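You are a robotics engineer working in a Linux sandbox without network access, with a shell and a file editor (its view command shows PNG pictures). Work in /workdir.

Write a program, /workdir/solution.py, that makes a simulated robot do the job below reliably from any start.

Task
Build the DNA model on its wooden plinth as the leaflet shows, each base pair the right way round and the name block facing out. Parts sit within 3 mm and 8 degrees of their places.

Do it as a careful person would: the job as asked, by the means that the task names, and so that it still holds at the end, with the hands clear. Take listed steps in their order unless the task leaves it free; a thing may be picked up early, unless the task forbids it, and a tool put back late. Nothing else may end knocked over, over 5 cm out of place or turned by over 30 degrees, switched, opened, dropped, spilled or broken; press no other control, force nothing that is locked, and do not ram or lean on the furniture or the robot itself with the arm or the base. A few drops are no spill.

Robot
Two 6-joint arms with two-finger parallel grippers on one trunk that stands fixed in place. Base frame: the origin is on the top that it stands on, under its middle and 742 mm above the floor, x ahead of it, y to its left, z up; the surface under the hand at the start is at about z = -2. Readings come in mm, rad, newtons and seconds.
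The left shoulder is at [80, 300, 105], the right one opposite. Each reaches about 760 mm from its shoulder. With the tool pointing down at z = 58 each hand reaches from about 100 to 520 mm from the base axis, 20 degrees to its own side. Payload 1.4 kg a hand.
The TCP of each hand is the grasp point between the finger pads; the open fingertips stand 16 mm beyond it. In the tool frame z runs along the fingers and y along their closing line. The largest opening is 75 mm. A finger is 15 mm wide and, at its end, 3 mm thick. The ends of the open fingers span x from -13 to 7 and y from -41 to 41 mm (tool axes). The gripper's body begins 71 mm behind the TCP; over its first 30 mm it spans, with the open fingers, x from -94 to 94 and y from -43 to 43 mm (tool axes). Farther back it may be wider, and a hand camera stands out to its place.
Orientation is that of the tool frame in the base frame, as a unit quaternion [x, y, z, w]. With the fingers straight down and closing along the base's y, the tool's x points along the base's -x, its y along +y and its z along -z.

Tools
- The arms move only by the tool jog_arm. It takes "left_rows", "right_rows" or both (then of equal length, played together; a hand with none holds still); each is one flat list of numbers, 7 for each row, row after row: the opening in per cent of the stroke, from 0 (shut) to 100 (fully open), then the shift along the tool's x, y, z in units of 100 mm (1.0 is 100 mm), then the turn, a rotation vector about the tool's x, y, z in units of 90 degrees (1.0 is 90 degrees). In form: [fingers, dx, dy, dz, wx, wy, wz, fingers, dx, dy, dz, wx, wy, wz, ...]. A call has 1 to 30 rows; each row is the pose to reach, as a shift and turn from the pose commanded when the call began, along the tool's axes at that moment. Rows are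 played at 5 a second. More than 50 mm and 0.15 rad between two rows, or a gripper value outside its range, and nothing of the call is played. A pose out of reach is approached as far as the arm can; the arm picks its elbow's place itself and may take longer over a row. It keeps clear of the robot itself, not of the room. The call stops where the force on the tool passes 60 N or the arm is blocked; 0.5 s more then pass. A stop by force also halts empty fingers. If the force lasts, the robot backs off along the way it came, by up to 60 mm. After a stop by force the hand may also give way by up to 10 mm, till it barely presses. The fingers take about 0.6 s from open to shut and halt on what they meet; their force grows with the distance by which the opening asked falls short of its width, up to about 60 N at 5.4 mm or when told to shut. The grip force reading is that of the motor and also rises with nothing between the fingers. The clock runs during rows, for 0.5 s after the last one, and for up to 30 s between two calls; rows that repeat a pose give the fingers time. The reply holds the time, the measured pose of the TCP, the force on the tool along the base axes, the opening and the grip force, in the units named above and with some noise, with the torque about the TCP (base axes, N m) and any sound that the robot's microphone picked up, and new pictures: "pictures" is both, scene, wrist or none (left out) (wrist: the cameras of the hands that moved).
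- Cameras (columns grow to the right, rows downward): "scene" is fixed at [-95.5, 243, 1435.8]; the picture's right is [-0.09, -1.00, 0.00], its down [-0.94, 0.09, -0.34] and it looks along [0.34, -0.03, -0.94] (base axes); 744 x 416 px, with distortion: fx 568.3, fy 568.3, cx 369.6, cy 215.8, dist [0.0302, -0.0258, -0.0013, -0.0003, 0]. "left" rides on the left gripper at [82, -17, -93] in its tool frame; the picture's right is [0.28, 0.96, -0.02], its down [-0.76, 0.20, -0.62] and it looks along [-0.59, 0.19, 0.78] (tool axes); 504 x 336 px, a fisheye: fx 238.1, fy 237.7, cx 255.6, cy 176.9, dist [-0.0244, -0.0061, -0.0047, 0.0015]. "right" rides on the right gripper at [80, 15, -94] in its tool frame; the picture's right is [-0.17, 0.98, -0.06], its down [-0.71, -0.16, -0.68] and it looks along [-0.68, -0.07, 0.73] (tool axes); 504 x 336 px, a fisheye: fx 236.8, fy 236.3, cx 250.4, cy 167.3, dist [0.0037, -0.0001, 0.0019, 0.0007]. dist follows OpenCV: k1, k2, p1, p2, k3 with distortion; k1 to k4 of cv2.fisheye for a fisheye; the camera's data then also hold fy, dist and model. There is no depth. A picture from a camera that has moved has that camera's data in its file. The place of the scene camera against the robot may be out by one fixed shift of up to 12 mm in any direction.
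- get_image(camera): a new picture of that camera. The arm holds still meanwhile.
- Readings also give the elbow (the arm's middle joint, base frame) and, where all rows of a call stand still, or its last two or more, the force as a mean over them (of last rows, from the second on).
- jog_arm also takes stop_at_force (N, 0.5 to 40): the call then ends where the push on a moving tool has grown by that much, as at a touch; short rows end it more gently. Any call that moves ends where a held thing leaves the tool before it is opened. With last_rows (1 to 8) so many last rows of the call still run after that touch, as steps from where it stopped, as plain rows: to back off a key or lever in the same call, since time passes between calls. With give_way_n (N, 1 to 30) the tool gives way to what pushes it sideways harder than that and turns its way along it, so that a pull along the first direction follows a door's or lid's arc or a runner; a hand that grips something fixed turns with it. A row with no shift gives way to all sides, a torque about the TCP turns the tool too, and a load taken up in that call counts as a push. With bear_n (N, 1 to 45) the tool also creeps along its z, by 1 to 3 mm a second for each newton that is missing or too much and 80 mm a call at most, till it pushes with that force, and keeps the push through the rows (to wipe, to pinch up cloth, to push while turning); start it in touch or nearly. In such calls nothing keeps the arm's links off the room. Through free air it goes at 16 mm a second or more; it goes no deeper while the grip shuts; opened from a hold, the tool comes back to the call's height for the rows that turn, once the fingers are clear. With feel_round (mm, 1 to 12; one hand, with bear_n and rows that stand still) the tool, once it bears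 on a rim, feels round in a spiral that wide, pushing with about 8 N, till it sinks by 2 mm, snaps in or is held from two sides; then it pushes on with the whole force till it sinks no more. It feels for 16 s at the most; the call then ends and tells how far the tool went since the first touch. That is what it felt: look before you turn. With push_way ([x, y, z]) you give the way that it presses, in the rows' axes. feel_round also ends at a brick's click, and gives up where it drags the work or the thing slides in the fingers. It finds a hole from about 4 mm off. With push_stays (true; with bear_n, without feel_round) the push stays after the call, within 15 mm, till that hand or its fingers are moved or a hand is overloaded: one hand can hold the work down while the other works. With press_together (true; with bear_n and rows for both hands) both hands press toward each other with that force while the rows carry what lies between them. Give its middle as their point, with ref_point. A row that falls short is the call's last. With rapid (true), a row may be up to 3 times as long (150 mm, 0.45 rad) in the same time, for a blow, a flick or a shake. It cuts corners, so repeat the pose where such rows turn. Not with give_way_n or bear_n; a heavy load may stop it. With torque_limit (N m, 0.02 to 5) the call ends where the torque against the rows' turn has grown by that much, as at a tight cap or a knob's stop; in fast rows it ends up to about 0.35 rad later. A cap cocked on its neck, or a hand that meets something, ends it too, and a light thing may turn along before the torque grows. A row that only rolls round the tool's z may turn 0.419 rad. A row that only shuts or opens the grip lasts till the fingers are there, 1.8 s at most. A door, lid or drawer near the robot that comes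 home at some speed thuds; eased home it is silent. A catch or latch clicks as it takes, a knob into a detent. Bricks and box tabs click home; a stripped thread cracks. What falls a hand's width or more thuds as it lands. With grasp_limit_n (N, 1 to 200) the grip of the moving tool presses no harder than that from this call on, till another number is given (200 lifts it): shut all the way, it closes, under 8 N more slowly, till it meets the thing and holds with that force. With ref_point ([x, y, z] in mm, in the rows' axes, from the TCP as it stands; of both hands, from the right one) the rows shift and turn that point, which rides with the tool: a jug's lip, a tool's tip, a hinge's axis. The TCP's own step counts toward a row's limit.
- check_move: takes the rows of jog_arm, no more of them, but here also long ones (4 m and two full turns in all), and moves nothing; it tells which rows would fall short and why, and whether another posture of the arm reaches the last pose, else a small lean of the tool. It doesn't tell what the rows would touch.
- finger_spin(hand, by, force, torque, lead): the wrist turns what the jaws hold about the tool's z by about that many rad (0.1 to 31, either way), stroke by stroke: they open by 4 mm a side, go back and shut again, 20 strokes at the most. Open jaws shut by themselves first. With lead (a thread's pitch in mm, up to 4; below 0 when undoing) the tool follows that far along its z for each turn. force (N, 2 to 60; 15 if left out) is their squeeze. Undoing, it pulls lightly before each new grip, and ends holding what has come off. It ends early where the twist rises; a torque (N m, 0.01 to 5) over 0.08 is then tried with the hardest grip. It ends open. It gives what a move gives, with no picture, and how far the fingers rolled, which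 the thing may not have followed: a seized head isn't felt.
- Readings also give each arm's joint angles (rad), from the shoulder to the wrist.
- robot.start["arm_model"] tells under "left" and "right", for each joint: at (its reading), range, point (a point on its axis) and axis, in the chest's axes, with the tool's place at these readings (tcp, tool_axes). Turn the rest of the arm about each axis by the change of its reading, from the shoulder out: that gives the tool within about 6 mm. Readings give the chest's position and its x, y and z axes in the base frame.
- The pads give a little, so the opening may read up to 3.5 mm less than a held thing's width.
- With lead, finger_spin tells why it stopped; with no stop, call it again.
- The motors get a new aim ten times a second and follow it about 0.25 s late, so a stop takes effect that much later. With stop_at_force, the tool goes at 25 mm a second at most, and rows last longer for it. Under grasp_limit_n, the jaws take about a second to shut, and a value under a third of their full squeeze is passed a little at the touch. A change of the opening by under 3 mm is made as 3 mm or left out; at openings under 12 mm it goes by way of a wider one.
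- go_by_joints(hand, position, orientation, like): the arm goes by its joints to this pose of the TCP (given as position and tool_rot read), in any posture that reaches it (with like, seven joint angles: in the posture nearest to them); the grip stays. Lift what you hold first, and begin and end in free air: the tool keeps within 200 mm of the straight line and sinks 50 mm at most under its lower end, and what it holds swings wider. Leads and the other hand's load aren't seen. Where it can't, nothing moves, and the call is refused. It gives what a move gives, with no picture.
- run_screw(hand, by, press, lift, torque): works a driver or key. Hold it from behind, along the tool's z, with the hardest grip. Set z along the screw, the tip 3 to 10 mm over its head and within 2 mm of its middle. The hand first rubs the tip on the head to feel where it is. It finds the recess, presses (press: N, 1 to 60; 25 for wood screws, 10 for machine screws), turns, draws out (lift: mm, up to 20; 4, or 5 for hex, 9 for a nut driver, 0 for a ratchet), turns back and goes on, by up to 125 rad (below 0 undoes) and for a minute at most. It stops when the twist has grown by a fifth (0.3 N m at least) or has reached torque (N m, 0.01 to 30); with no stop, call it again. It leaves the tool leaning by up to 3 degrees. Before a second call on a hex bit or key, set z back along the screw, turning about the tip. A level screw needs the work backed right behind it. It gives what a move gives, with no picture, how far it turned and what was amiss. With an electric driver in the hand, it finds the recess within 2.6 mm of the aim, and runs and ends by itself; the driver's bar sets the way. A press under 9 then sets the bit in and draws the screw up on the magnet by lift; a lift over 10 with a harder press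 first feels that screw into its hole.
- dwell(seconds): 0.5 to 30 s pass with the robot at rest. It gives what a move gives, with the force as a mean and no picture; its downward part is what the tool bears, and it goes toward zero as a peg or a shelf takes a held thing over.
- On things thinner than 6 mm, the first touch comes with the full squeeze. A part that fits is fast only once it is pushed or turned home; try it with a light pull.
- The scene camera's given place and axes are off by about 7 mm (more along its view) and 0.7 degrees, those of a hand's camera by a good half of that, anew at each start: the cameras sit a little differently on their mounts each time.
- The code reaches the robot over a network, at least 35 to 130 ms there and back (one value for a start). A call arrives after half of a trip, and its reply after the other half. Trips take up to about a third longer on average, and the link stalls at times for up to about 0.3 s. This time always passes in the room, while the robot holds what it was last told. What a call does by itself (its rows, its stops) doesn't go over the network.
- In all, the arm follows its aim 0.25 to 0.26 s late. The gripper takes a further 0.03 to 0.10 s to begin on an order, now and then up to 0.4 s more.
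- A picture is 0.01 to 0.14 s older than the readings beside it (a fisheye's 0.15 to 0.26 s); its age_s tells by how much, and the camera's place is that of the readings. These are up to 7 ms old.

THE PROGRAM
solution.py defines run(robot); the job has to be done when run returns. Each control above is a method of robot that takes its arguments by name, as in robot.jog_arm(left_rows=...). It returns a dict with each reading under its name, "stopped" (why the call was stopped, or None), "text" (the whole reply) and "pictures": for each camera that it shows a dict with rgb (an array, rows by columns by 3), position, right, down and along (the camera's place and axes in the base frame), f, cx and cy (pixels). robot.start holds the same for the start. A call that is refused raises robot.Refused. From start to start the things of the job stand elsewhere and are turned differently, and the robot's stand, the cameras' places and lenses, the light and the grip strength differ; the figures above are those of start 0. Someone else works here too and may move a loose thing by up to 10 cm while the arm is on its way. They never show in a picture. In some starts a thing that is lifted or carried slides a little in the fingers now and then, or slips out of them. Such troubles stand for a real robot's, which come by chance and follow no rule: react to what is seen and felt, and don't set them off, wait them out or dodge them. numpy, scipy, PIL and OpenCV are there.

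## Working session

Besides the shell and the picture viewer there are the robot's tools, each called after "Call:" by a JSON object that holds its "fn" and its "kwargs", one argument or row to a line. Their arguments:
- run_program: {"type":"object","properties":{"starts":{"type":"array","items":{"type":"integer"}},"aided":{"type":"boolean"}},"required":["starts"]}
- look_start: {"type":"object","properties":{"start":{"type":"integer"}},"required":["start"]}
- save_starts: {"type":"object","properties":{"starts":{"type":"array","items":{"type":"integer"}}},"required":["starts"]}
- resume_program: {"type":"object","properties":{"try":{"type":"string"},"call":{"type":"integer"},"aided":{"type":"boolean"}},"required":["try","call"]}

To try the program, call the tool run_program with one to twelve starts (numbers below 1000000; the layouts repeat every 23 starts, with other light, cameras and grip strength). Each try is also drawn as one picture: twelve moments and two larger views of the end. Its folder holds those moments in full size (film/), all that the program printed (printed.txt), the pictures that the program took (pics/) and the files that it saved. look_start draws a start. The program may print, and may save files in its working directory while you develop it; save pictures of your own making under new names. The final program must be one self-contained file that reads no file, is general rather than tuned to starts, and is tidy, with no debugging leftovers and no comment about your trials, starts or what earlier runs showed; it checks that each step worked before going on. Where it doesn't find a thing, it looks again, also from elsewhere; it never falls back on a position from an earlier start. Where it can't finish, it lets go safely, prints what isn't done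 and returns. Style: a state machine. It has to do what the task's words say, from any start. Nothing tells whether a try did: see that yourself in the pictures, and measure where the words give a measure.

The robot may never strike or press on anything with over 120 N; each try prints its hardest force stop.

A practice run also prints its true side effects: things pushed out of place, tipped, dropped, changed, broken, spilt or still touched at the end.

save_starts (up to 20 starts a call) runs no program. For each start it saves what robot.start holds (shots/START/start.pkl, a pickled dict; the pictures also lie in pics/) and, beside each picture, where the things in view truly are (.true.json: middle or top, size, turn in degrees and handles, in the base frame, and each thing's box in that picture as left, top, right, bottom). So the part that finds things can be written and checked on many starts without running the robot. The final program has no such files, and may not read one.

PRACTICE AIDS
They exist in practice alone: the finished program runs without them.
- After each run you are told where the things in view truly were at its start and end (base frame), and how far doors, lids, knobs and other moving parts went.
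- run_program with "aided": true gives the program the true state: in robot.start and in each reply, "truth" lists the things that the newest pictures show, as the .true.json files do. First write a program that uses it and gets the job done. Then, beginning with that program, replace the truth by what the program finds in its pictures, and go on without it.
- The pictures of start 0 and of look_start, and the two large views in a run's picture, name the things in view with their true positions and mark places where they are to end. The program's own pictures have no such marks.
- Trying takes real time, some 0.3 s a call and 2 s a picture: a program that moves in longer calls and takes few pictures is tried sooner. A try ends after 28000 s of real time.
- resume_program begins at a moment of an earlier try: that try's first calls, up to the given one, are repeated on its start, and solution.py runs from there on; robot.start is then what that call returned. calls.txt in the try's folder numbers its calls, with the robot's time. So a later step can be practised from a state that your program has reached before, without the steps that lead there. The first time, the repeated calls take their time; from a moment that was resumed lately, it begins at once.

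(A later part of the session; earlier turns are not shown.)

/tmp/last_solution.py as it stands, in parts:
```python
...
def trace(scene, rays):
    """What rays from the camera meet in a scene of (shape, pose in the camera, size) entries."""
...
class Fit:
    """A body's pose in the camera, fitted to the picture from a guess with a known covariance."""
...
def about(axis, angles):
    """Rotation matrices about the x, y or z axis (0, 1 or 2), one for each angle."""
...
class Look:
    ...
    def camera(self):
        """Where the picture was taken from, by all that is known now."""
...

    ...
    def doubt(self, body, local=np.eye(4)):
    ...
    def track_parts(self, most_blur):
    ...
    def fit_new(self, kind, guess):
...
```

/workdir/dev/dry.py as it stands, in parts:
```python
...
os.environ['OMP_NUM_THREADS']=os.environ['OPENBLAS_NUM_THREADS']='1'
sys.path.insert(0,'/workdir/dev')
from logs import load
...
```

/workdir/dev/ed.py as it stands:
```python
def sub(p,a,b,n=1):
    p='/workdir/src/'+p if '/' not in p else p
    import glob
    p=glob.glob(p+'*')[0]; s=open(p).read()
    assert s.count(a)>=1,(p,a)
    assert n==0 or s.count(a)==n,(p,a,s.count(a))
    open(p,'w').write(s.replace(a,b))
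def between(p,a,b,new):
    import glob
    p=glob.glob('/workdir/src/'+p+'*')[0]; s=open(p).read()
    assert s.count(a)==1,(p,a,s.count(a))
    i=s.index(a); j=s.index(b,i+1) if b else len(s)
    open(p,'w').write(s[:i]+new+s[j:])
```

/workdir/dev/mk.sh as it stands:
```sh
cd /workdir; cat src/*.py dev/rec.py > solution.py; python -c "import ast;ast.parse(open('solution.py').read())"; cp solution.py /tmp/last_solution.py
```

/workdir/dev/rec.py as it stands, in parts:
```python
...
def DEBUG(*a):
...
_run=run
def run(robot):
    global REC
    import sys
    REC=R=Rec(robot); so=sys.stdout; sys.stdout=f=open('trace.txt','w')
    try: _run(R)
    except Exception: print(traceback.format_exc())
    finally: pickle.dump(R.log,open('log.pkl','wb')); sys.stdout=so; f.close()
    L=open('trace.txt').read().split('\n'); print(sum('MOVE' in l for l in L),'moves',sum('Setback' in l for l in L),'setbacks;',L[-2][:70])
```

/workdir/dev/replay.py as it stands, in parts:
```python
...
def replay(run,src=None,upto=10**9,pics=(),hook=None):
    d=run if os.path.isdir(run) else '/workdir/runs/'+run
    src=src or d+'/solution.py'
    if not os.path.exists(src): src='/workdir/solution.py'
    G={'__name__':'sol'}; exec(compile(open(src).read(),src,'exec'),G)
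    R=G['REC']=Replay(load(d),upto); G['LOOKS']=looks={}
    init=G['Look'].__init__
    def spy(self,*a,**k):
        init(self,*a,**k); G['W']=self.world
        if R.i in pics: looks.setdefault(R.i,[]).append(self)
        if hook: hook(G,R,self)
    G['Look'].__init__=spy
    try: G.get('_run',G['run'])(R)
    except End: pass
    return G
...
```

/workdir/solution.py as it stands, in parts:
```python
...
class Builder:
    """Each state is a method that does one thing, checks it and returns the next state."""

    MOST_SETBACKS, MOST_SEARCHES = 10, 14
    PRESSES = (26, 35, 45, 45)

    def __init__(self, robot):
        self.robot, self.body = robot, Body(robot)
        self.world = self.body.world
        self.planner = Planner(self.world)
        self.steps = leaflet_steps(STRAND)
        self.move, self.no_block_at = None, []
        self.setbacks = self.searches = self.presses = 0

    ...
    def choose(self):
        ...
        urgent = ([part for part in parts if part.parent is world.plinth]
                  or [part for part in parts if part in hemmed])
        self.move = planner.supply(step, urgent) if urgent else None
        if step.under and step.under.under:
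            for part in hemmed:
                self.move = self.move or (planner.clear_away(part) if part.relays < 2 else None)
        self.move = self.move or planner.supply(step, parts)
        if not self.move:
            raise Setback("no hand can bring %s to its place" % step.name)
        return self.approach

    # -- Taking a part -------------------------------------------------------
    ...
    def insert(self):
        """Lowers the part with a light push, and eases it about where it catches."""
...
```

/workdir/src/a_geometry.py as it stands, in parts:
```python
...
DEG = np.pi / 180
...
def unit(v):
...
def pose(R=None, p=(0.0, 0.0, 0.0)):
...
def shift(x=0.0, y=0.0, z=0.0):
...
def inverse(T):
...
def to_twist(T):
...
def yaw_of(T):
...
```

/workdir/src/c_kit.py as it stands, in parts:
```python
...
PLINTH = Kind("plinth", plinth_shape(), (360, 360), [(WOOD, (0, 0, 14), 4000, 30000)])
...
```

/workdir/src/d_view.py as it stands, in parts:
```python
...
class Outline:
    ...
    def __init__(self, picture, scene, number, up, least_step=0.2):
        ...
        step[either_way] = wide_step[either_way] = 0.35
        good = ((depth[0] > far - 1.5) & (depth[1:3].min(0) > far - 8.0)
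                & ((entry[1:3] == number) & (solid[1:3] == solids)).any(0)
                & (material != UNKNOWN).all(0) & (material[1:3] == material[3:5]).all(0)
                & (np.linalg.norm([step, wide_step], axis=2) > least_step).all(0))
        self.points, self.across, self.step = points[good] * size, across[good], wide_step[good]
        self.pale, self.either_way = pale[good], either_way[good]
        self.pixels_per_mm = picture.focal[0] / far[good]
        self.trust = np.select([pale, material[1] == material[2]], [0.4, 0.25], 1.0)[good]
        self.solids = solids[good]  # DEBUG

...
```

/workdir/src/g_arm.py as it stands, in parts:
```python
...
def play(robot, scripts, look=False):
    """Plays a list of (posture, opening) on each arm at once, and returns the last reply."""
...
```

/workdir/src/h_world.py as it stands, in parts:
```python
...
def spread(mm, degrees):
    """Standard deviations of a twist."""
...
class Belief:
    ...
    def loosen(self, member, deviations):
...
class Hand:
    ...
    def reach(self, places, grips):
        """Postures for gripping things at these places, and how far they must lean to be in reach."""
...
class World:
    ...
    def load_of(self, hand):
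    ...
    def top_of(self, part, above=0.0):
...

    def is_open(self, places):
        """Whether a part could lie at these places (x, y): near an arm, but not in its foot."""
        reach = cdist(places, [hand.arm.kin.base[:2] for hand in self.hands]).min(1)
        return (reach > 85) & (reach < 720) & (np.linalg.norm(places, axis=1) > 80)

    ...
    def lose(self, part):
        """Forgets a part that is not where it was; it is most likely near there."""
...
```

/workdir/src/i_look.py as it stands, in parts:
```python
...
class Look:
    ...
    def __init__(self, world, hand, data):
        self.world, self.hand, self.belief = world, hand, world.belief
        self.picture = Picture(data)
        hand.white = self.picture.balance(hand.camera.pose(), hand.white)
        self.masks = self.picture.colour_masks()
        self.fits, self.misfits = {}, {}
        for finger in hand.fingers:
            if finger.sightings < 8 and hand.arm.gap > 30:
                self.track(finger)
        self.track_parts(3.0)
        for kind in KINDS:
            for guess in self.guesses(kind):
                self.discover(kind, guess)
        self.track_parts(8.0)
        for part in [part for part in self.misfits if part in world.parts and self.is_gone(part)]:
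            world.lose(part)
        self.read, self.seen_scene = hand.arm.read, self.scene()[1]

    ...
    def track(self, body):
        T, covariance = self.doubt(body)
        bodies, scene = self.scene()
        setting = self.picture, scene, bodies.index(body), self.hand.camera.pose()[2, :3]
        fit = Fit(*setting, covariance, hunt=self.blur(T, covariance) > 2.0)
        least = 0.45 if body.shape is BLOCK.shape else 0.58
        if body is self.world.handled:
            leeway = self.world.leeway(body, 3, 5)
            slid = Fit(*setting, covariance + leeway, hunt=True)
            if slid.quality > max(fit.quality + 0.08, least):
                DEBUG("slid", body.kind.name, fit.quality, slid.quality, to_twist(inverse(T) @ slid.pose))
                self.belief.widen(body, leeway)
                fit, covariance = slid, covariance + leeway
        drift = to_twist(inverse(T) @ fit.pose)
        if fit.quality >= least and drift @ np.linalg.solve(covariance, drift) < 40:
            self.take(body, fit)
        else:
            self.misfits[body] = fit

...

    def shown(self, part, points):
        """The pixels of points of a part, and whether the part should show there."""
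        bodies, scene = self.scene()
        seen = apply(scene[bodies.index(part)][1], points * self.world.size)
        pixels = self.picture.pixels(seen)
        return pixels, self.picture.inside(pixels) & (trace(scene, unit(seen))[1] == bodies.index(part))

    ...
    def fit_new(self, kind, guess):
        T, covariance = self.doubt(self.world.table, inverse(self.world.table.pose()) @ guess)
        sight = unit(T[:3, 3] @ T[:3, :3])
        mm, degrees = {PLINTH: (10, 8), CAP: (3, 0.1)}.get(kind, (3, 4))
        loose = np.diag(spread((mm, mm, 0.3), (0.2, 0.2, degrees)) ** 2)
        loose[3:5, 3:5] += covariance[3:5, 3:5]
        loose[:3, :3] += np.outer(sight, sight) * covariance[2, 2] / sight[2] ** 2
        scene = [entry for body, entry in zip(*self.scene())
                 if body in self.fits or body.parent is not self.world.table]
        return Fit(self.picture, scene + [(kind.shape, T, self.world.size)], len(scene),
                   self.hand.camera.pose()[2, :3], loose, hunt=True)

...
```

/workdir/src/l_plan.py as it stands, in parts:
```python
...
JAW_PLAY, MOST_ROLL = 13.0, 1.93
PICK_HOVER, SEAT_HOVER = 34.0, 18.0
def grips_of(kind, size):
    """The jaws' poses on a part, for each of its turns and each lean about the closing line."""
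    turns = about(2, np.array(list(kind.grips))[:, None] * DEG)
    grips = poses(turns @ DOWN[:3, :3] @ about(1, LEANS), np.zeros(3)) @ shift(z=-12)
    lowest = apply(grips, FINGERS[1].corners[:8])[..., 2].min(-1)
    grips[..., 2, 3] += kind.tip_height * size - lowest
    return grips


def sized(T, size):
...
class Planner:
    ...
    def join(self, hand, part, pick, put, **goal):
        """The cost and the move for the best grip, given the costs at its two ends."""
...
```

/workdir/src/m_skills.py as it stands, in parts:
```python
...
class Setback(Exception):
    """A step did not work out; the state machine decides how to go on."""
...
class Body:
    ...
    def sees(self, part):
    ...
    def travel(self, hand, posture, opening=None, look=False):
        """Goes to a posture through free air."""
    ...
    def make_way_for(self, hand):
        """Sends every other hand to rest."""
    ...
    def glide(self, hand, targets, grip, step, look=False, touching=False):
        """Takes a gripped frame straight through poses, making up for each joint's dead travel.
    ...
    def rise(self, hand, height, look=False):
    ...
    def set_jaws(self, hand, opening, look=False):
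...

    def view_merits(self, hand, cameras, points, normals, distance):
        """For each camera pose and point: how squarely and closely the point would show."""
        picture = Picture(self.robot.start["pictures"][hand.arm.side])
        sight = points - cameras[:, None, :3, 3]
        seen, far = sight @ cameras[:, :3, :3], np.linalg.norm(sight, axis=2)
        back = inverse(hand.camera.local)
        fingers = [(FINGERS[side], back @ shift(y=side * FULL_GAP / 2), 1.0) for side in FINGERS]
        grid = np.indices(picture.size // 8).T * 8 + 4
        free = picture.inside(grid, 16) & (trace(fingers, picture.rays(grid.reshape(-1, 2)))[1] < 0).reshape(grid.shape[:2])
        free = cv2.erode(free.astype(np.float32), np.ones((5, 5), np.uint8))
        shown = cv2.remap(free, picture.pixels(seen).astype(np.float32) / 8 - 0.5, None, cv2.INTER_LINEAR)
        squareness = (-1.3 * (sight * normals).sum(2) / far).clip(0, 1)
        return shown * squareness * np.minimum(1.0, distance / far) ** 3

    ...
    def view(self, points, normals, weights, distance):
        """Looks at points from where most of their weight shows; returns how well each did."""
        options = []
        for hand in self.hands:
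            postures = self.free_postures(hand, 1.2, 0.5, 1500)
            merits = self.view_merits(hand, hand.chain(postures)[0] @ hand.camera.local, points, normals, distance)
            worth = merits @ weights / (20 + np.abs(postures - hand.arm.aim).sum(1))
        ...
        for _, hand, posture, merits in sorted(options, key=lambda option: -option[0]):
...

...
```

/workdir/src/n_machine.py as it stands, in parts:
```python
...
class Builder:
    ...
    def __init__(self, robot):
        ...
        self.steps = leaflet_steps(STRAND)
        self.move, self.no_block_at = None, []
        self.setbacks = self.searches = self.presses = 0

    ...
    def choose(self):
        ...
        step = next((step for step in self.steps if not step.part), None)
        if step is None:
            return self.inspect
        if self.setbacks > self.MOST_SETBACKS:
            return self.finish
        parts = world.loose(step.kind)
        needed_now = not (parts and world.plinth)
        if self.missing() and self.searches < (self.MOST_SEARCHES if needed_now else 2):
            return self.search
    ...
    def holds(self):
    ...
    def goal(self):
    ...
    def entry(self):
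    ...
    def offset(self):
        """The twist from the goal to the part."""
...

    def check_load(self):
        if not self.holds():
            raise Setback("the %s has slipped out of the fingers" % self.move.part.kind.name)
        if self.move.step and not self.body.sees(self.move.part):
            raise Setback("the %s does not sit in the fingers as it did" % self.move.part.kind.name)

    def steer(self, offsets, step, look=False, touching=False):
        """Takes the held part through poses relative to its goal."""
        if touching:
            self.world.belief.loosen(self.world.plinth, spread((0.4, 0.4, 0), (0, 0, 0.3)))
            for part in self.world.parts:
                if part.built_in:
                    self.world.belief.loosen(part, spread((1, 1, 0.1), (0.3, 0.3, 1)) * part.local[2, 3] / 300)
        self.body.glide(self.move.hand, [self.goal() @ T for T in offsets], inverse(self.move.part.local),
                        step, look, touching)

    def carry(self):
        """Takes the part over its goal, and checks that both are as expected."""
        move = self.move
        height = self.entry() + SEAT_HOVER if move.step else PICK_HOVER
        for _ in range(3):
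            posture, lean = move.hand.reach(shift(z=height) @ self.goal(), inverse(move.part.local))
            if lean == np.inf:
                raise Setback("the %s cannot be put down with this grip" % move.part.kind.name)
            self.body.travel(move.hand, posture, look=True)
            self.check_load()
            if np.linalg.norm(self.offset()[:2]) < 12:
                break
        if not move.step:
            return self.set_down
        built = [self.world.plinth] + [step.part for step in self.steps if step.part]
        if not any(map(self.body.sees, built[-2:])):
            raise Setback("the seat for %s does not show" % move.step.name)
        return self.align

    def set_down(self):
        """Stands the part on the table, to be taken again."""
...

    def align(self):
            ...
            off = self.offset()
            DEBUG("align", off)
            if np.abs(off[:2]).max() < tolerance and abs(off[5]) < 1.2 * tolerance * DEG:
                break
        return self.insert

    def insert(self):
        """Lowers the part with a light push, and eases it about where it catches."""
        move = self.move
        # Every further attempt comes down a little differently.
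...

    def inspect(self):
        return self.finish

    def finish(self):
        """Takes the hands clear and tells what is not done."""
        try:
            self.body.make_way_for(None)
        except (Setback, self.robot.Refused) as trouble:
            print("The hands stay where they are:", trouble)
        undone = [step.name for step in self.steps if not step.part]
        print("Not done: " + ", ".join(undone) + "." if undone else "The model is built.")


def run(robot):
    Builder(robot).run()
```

```bash
cd /workdir && PYTHONPATH=dev python - <<'E'
from ed import *
sub('i_','''        self.track_parts(3.0)
        for kind''','''        self.track_parts(3.0)
        if self.is_bewildered():
            self.belief.loosen(hand.jaws, 5 * hand.WOBBLE)
            self.track_parts(12.0)
        for kind''')
sub('i_','''    def shown(self''','''    def is_bewildered(self):
        """Whether so little fits that it is the hand which is not where it is believed to be."""
        fitting, unfitting = (sum(fit.count for body, fit in fits.items() if body.parent is not self.hand.jaws)
                              for fits in (self.fits, self.misfits))
        return unfitting > 100 + 2 * fitting

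    def backdrop(self, kind):
        """The scene's entries that can be relied on while looking for a part of this kind."""
        def is_sure(body):
            if kind is PLINTH and body.parent is self.world.plinth:
                body = body.parent
            return body in self.fits or body.parent is not self.world.table

        return [entry for body, entry in zip(*self.scene()) if is_sure(body)]

    def shown(self''')
between('i_','''                bodies, scene = self.scene()
                known = [''','''                turns = about''','''                if np.mean(trace(self.backdrop(kind), rays)[1] >= 0) > 0.4:
                    continue
''')
between('i_','''        scene = [entry for body, entry in zip(*self.scene())
                 if body in''','''        options = []
''','''        riders = [part for part in self.world.parts if kind is PLINTH and part.parent is self.world.plinth]
        scene = self.backdrop(kind) + [(part.shape, T @ part.local, self.world.size) for part in riders]
        return Fit(self.picture, scene + [(kind.shape, T, self.world.size)], len(scene),
                   self.hand.camera.pose()[2, :3], loose, hunt=True)

    def plinth_among(self, fits):
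        """The fit, of one for each quarter turn, to go by; None where the picture does not tell."""
        merits = np.array([(fit.quality - 0.6) * fit.count for fit in fits])
        fits = [fit for fit, merit in zip(fits, merits) if merit > max(merits.max() - 20, 20)]
        if self.world.plinth:
            believed = self.doubt(self.world.plinth)[0]
            return min(fits, key=lambda fit: abs(yaw_of(inverse(believed) @ fit.pose)), default=None)
        return fits[0] if len(fits) == 1 else None

    def discover(self, kind, guesses):
        fits = [self.fit_new(kind, guess) for guess in guesses]
        fit = self.plinth_among(fits) if kind is PLINTH else fits[0]
        if not fit or fit.quality < 0.8 or fit.count < (120 if kind is PLINTH else 20):
            return
''')
sub('i_','''if merit > max(merits.max() - 20, 20)]''','''if merit > merits.max() - 20]''')
sub('i_',''' @ fit.pose)), default=None)''',''' @ fit.pose)))''')
sub('d_','''        self.trust = np.select([pale, material[1] == material[2]], [0.4, 0.25], 1.0)[good]
''','''        # A top seen at a glancing angle shows the room's sheen rather than its own colour.
        glancing = ((entry >= 0) & (upward > 0.98))[1:3].any(0) & (seen @ up > -0.3 * far)
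        self.trust = (np.select([pale, material[1] == material[2]], [0.4, 0.25], 1.0) * (1 - 0.7 * glancing))[good]
''')
between('n_','''    def check_load''','''    def steer''','''    def check_load(self):
        if not self.holds():
            raise Setback("the %s has slipped out of the fingers" % self.move.part.kind.name)

    def sees_seat(self):
        built = [self.world.plinth] + [step.part for step in self.steps if step.part]
        return any(map(self.body.sees, built[-2:]))

''')
between('n_','''    def carry''','''    def set_down''','''    def carry(self):
        """Takes the part over its goal, and checks that both are as expected."""
        body, move = self.body, self.move
        height = self.entry() + SEAT_HOVER if move.step else PICK_HOVER
        for higher in (0, 10, 20):
            posture, lean = move.hand.reach(shift(z=height + higher) @ self.goal(), inverse(move.part.local))
            if lean == np.inf:
                raise Setback("the %s cannot be put down with this grip" % move.part.kind.name)
            body.travel(move.hand, posture, look=True)
            self.check_load()
            if np.linalg.norm(self.offset()[:2]) > 12:
                continue
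            if not move.step:
                return self.set_down
            if body.sees(move.part) and self.sees_seat():
                return self.align
        self.model_in_doubt = not self.sees_seat()
        raise Setback("the %s and its place do not show as they should" % move.part.kind.name)

''')
sub('n_','''            DEBUG("align", off)
            if np.abs(off[:2]).max() < tolerance and abs(off[5]) < 1.2 * tolerance * DEG:
                break
        return self.insert
''','''            DEBUG("align", off)
            miss = np.abs(off[[0, 1, 5]] / (1, 1, 1.2 * DEG)).max() if self.body.sees(self.move.part) else np.inf
            if miss < tolerance:
                break
        if miss > 5:
            raise Setback("the %s does not come to hang over its seat" % self.move.part.kind.name)
        return self.insert
''')
sub('n_','self.move, self.no_block_at = None, []','self.move, self.no_block_at, self.model_in_doubt = None, [], False')
E
grep -n "def tilt_of" -A4 src/a_geometry.py; cat src/b_solids.py | sed -n 1,154p
```

```text
87:def tilt_of(T):
88-    return np.arccos(np.clip(T[2, 2], -1.0, 1.0))
89-
90-
# ---------------------------------------------------------------------------
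# Solid models
# ---------------------------------------------------------------------------

(UNKNOWN, TABLE, FINGER, GREY, PURPLE, ORANGE, GREEN, RED, YELLOW, BLUE, WOOD, STEEL, WHITE,
 BLACK) = range(14)

# How each material looks from above, as a share of the table's white.
PAINT = np.array([
    (0.5, 0.5, 0.5), (0.92, 0.92, 0.92), (0.22, 0.23, 0.22), (0.48, 0.52, 0.57),
    (0.42, 0.27, 0.72), (0.95, 0.42, 0.22), (0.25, 0.60, 0.27), (0.88, 0.25, 0.27),
    (1.12, 0.92, 0.22), (0.18, 0.36, 0.82), (0.62, 0.45, 0.30), (0.62, 0.65, 0.72),
    (0.85, 0.87, 0.87), (0.18, 0.18, 0.19)])


def rectangle(x0, x1, y0, y1, z):
    return [(x0, y0, z), (x1, y0, z), (x1, y1, z), (x0, y1, z)]


def box(x0, x1, y0, y1, z0, z1):
    return np.array(rectangle(x0, x1, y0, y1, z0) + rectangle(x0, x1, y0, y1, z1), float)


def lathe(*rings, sides=20):
    """The corners of a solid of revolution, given as (radius, height) rings."""
    a = np.arange(sides) * 2 * np.pi / sides
    return np.vstack([np.c_[r * np.cos(a), r * np.sin(a), np.full(sides, z)] for r, z in rings])


def rod(start, end, radius):
    axis = np.subtract(end, start)
    side = unit(np.cross(axis, UP))
    frame = pose(np.c_[side, np.cross(unit(axis), side), unit(axis)], start)
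    return apply(frame, lathe((radius, 0.0), (radius, np.linalg.norm(axis)), sides=10))


def peg(half_x, half_y, z0, z1, chamfer):
    x, y = half_x - chamfer, half_y - chamfer
    return np.vstack([box(-half_x, half_x, -half_y, half_y, z0, z1 - chamfer),
                      rectangle(-x, x, -y, y, z1)])


class Shape:
    """Convex solids (corners, material) and balls (centre, radius, material) in one frame."""

    def __init__(self, solids, balls=(), spacing=1.5):
        self.material = np.array([s[1] for s in solids] + [b[2] for b in balls])
        self.solid_count = len(solids)
        hulls = [ConvexHull(s[0]) for s in solids]
        middles = [(h.min_bound + h.max_bound) / 2 for h in hulls]
        self.centres = np.array(middles + [b[0] for b in balls], float)
        self.radii = np.array([np.linalg.norm(h.points - m, axis=1).max()
                               for h, m in zip(hulls, middles)] + [b[1] for b in balls])
        faces = [np.unique(h.equations.round(6) + 0.0, axis=0) for h in hulls]
        most = max(len(f) for f in faces)
        self.planes = np.array([np.resize(f, (most, 4)) for f in faces])
        self.corners = np.vstack([h.points for h in hulls])
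        self.corner_material = np.repeat(self.material[:len(hulls)], [len(h.points) for h in hulls])
        self.reach = max([np.linalg.norm(self.corners, axis=1).max()]
                         + [np.linalg.norm(b[0]) + b[1] for b in balls])
        self._sample_edges(hulls, spacing)
        self._sample_inside()

    def _sample_inside(self):
        spots = [self.corners] + [self.centres[self.solid_count:] + way * self.radii[self.solid_count:, None]
                                  for way in (-1, 1)]
        self.low, self.high = np.vstack(spots).min(0), np.vstack(spots).max(0)
        spots = np.random.default_rng(0).uniform(self.low, self.high, (600, 3))
        eye = UP * 20 * self.reach
        rays = unit(spots - eye)
        ray, depth, solid, _ = self.cast(eye, rays)
        self.spots = (eye + rays[ray] * (depth[:, None] + 2.0))[:120]
        self.spot_materials = self.material[solid][:120]

    def _sample_edges(self, hulls, spacing):
        rows, first = [], 0
        for number, hull in enumerate(hulls):
            for face, corner in itertools.product(range(len(hull.simplices)), range(3)):
                other = hull.neighbors[face, corner]
                a, b = hull.equations[face, :3], hull.equations[other, :3]
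                if other < face or a @ b > 0.9999:
                    continue
                i, j = np.delete(hull.simplices[face], corner)
                count = max(1, int(np.linalg.norm(hull.points[i] - hull.points[j]) / spacing))
                rows += [(first + i, first + j, number, (k + 0.5) / count, *a, *b)
                         for k in range(count)]
            first += len(hull.points)
        rows = np.array(rows)
        self.edge_ends, self.edge_solid = rows[:, :2].astype(int), rows[:, 2].astype(int)
        self.edge_share, self.face_a, self.face_b = rows[:, 3:4], rows[:, 4:7], rows[:, 7:10]
        start, end = self.corners[self.edge_ends.T]
        self.edge_points = start + (end - start) * self.edge_share
        self.edge_ways = unit(end - start)
        self.edge_sharp = (self.face_a * self.face_b).sum(1) < 0.5

    @functools.cache
    def beads(self, spacing):
        """Balls (x, y, z, radius) along the shape's edges, that stand for it in tests for room."""
        points = np.vstack([self.corners[self.corner_material != UNKNOWN],
                            self.edge_points[self.material[self.edge_solid] != UNKNOWN]])
        points = points[np.unique(np.floor(points / spacing), axis=0, return_index=True)[1]]
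        return np.vstack([np.pad(points, ((0, 0), (0, 1))), np.c_[self.centres, self.radii][self.solid_count:]])

    def contour(self, eye):
        """Points, directions and solids of the edges that may show from the eye."""
        sight = self.edge_points - eye
        a, b = (sight * self.face_a).sum(1) < 0, (sight * self.face_b).sum(1) < 0
        shown = np.flatnonzero((a ^ b) | (a & b & self.edge_sharp))
        points, ways = [self.edge_points[shown]], [self.edge_ways[shown]]
        solids = [self.edge_solid[shown]]
        angles = np.arange(24)[:, None] * np.pi / 12
        for k in range(self.solid_count, len(self.radii)):
            axis, radius = self.centres[k] - eye, self.radii[k]
            ratio = radius / np.linalg.norm(axis)
            u = unit(np.cross(axis, (0.3, 0.5, 0.1)))
            v = np.cross(unit(axis), u)
            ring = np.sqrt(max(1 - ratio ** 2, 0.0)) * (np.cos(angles) * u + np.sin(angles) * v)
            points.append(self.centres[k] + radius * (ring - ratio * unit(axis)))
            ways.append(np.cos(angles) * v - np.sin(angles) * u)
            solids.append(np.full(len(angles), k))
        return np.vstack(points), np.vstack(ways), np.concatenate(solids)

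    def cast(self, eye, rays):
        """For the rays that hit: their numbers, the depth, the solid and its normal there."""
        offset = self.centres - eye
        along = rays @ offset.T
        room = self.radii ** 2 - (offset ** 2).sum(1) + along ** 2
        ray, solid = np.nonzero((room > 0) & (along > -self.radii))
        depth = along[ray, solid] - np.sqrt(room[ray, solid])
        normal = (rays[ray] * depth[:, None] - offset[solid]) / self.radii[solid, None]
        flat = np.flatnonzero(solid < self.solid_count)
        if len(flat):
            faces = self.planes[solid[flat], :, :3]
            slope = np.einsum("mpj,mj->mp", faces, rays[ray[flat]]) + 1e-12
            meet = -(self.planes[..., :3] @ eye + self.planes[..., 3])[solid[flat]] / slope
            entries = np.where(slope < 0, meet, -np.inf)
            face, rows = entries.argmax(1), np.arange(len(flat))
            entry, leave = entries[rows, face], np.where(slope > 0, meet, np.inf).min(1)
            depth[flat] = np.where(entry < leave, entry, -1.0)
            normal[flat] = faces[rows, face]
        order = np.flatnonzero(depth > 0)
        order = order[np.argsort(depth[order])]
        nearest = order[np.unique(ray[order], return_index=True)[1]]
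        return ray[nearest], depth[nearest], solid[nearest], normal[nearest]

    def distance(self, points):
        """How far each point lies outside the shape, at the least."""
        far = np.linalg.norm(points[:, None] - self.centres, axis=2) - self.radii
        planes = (points @ self.planes[..., :3].reshape(-1, 3).T + self.planes[..., 3].ravel())
        planes = planes.reshape(len(points), *self.planes.shape[:2]).max(2)
        far[:, :self.solid_count] = np.maximum(far[:, :self.solid_count], planes)
        return far.min(1)
```

```bash
cd /workdir && PYTHONPATH=dev python - <<'E'
from ed import *
sub('n_','''        if step is None:
            return self.inspect
        if self.setbacks > self.MOST_SETBACKS:
            return self.finish
''','''        if self.setbacks > self.MOST_SETBACKS:
            return self.finish
        if step is None or self.model_in_doubt:
            return self.inspect
''')
between('n_','''        if touching:
            self.world.belief.loosen(self.world.plinth''','''        self.body.glide(self.move.hand, [self.goal()''','''        if touching:
            self.world.jolt(1.0)
''')
sub('h_','''    def is_open(self''','''    def jolt(self, strength):
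        """Allows for the plinth having slid, and the parts on it having shifted in their play."""
        self.belief.loosen(self.plinth, strength * spread((0.4, 0.4, 0), (0, 0, 0.3)))
        for part in self.parts:
            if part.built_in:
                self.belief.loosen(part, strength * spread((1, 1, 0.1), (0.3, 0.3, 1)) * part.local[2, 3] / 300)

    def is_open(self''')
between('n_','''    def inspect(self''','''def run(robot''','''    def inspect(self):
        """Looks at the model from several sides. Steps whose parts have come off it are open again."""
        body, world = self.body, self.world
        self.model_in_doubt = False
        world.jolt(3.0)
        done = [step for step in self.steps if step.part]
        around = about(2, np.arange(0, 360, 30) * DEG) @ unit((2, 0, 1))
        points = np.repeat([world.top_of(part)[:3, 3] for part in [world.plinth] + [step.part for step in done]],
                           len(around), axis=0)
        weights, evidence = np.ones(len(points)), dict.fromkeys(done, 0.0)
        for _ in range(2):
            weights *= 1 - body.view(points, np.resize(around, points.shape), weights, 280)
            for step in done:
                evidence[step] += body.looks[-1].evidence(step.part)
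        DEBUG("inspect", np.round(list(evidence.values())))
        for step in reversed(done):
            if evidence[step] > -10:
                break
            world.lose(step.part)
            step.part, self.presses = None, 0
        return self.finish if self.steps[-1].part else self.choose

    def faults(self):
        """What is not as the leaflet shows it."""
        for step in self.steps:
            if not step.part:
                yield "%s is not in" % step.name
                continue
            off = to_twist(inverse(sized(step.place, self.world.size)) @ step.part.local)
            mm, degrees = np.linalg.norm(off[:3]), np.linalg.norm(off[3:]) / DEG
            DEBUG("final", step.name, off) if mm > 1.5 or degrees > 3 else 0
            if mm > 3 or degrees > 8:
                yield "%s sits %.1f mm and %.0f degrees off" % (step.name, mm, degrees)

    def finish(self):
        """Puts down what is still held, takes the hands clear and tells what is not done."""
        try:
            for hand in filter(self.world.load_of, self.body.hands):
                self.body.put_down_here(hand)
            self.body.make_way_for(None)
        except (Setback, self.robot.Refused) as trouble:
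            print("The hands stay where they are:", trouble)
        faults = list(self.faults())
        print("Not done: %s." % "; ".join(faults) if faults else "The model is built.")


''')
sub('i_','''    def is_bewildered''','''    def evidence(self, part):
        """How much of the picture speaks for the part being where it is believed, less what speaks against."""
        fit = self.fits.get(part) or self.misfits.get(part)
        return (fit.quality - 0.45) * fit.count if fit else 0.0

    def is_bewildered''')
sub('m_','''    def view_merits''','''    def put_down_here(self, hand):
        """Lowers the load until it rests on whatever is under it, and lets go."""
        load, before = self.world.load_of(hand), np.inf
        while self.world.floor + 1 < load.pose()[2, 3] < before - 2:
            before = load.pose()[2, 3]
            self.rise(hand, -7)
        self.set_jaws(hand, hand.arm.gap + JAW_PLAY)
        self.world.lose(load)
        self.rise(hand, PICK_HOVER)

    def view_merits''')
E
grep -n "def unit" -A3 src/a_geometry.py; cat dev/dry.py | sed -n 8,37p | cut -c1-220
```

```text
20:def unit(v):
21-    return v / np.maximum(np.linalg.norm(v, axis=-1, keepdims=True), 1e-12)
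22-
23-
    def __contains__(s,k): return True
def dry(run):
    global REC
    L=load(run)
    class R:
        start=last=L[0][2]; log=[0]
        class Refused(Exception): pass
    REC=R; B=Builder(R); body=B.body; W=B.world
    for n,k,o in L[1:]:
        for h in W.hands:
            a=h.arm; old=a.read; a.note(o); a.lag=(a.lag+a.read-old).clip(-a.STICKING,a.STICKING); h.follow()
            if a.side in o['pictures']: body.looks.append(Look(W,h,o['pictures'][a.side]))
        if len(body.looks)>=(22 if '007' in run else 12): break
    for h in W.hands: h.arm.get_in_step=lambda:0; h.arm.in_step=True; h.linkage.values[6:12]=0
    body.looks[-1].fits=All(); R.pics=R.rows=0
    def perform(scripts,look=False):
        R.log.append(0); R.pics+=look
        for h,s in scripts.items():
            a=h.arm; T=a.kin.tool(np.array([a.aim]+[x[0] for x in s])); R.rows+=len(s)
            for A,C in zip(T,T[1:]):
                t=to_twist(inverse(A)@C); assert np.linalg.norm(t[:3])<50 and np.linalg.norm(t[3:])<.15,t
            a.note=lambda r:0; a.played(s,{"stopped":None}); a.read=a.aim-a.lag*.7; a.gap=a.opening or (B.move.width-1 if B.move else 0); h.follow()
    body.perform=perform; body.push=lambda *a:0; B.read_lettering=lambda b:(-1,True)
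    globals()["slot_in"]=lambda l,c:(.7,.9); B.MOST_SETBACKS=1; B.MOST_SEARCHES=1
    so=sys.stdout; sys.stdout=f=io.StringIO(); t=time.time()
    try: B.run()
    except Exception: print(traceback.format_exc())
    sys.stdout=so; T=f.getvalue().split('\n'); open('/workdir/view/dry_'+os.path.basename(run)+'.txt','w').write('\n'.join(T))
    print(run[-11:],f't {time.time()-t:.0f} moves',sum('MOVE' in l for l in T),'pics',R.pics,'rows',R.rows,'worst',max([float(l.split()[3]) for l in T if 'direct cost' in l]+[0]),[l[:90] for l in T if 'Setback' in l or '
for r in sys.argv[1:]: dry(r)
```

```bash
cd /workdir && PYTHONPATH=dev python - <<'E'
from ed import *
between('n_','''    def inspect(self''','''    def faults''','''    def inspect(self):
        """Looks at the model from two sides. Steps whose parts have come off it are open again."""
        body, world = self.body, self.world
        world.jolt(3.0)
        evidence = dict.fromkeys(self.model(), 0.0)
        around = about(2, np.arange(0, 360, 30) * DEG) @ unit(np.array([2, 0, 1]))
        points = np.repeat([world.top_of(part)[:3, 3] for part in evidence], len(around), axis=0)
        weights = np.ones(len(points))
        for _ in range(2):
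            weights *= 1 - body.view(points, np.resize(around, points.shape), weights, 280)
            for part in evidence:
                evidence[part] += body.looks[-1].evidence(part)
        DEBUG("inspect", np.round(list(evidence.values())).astype(int).tolist())
        self.model_in_doubt = max(evidence.values()) <= 0
        if self.model_in_doubt:
            raise Setback("the plinth is not where it was")
        for step in [step for step in reversed(self.steps) if step.part]:
            if evidence[step.part] > -10:
                break
            world.lose(step.part)
            step.part, self.presses = None, 0
        return self.finish if self.steps[-1].part else self.choose

''')
between('n_','''    def sees_seat''','''    def steer''','''    def model(self):
        return [self.world.plinth] + [step.part for step in self.steps if step.part]

    def sees_seat(self):
        return any(map(self.body.sees, self.model()[-2:]))

''')
sub('n_','MOST_SETBACKS, MOST_SEARCHES = 10, 14','MOST_SETBACKS, MOST_SEARCHES, MOST_MOVES = 10, 14, 90')
sub('n_','self.setbacks = self.searches = self.presses = 0','self.setbacks = self.searches = self.moves = self.presses = 0')
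sub('n_','if self.setbacks > self.MOST_SETBACKS:','if self.setbacks > self.MOST_SETBACKS or self.moves > self.MOST_MOVES:')
sub('n_','''% step.name)
        return self.approach''','''% step.name)
        self.moves += 1
        return self.approach''')
E
sh dev/mk.sh; cat > dev/rp.py <<'E'
# rp.py RUN upto: replay with the current solution
import sys; sys.path.insert(0,'/workdir/dev')
from replay import *
replay(sys.argv[1],'/workdir/solution.py',int(sys.argv[2]))
E
(python dev/rp.py 016_start46 116 | tail -5; python dev/rp.py 016_start47 195 | tail -3) > view/r1.txt 2>&1 & python dev/rp.py 016_start48 213 2>&1| tail -4 > view/r2.txt; wait; cat view/r1.txt view/r2.txt | cut -c1-160; sed -i 's/body.push=lambda \*a:0;/body.push=lambda *a:0; Look.evidence=lambda s,p:1; B.PRESSES=(45,); globals()["seat0"]=seat_of; B.press=lambda:B.tick_off;/' dev/dry.py; python dev/dry.py runs/010_start4 2>&1 | tail -5; tail -5 view/dry_*start4.txt
```

```text
  [109] direct cost 1.36 ideal 0.00 
[109] t=275 MOVE left rung [276. 539.  -2.] -> rung 4 w 9.8 lean 0
  [110] approach [-0.27 -1.92 34.  ] F [1.8 1.8 0.2] q 0.84/236 -!
  [111] approach [-0.94 -0.45  0.37] F [-0.9 -1.9  0. ] q 0.81/235 -!
DIVERGED at 115 jog_arm ['left_rows'] jog_arm ['pictures', 'left_rows']
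  [161] approach [ 2.44  0.1  37.5 ] F [ 1.2 -0.7  1.2] q 0.95/212 0.66/136
  [162] approach [-0.84  0.7  -0.89] F [ 1.5 -0.6  3.3] q 0.89/207 0.56/85!
DIVERGED at 166 jog_arm ['pictures', 'left_rows'] jog_arm ['left_rows']
[206] t=502 MOVE left rung [264. 327.  -6.] -> rung 9 w 15.5 lean -40
  [208] approach [ 2.84 -0.17 36.39] F [1.5 1.2 0.1] q 0.88/320 -!
  [209] approach [-0.47 -0.09 -0.38] F [ 0.5 -0.1  0.8] q 0.94/321 -!
  [213] align [-0.96  1.8  46.05] [ 5.16 -1.24  0.14] F [-0.8  0.3  0.2] q 0.92/284 0.91/141
/010_start4 t 28 moves 23 pics 141 rows 2018 worst 6.17 [] Not done: cap sits 4.5 mm and 0 degrees 
  [252] released [ 0. -0.  0.] [-0. -0.  0.] [-0.  0.] F [ 0.1 -0.7 -0.4] q - -
  [252] thumb 46 -3.17 
  [256] inspect [2, 2, 2, 2, 2, 2, 2, 2, 2, 2, 2, 2, 2, 2, 2, 2, 2, 2, 2, 2, 2] 
  [257] final cap [ 0.   -0.    4.45] [ 0.  0. -0.] 
Not done: cap sits 4.5 mm and 0 degrees off.
```

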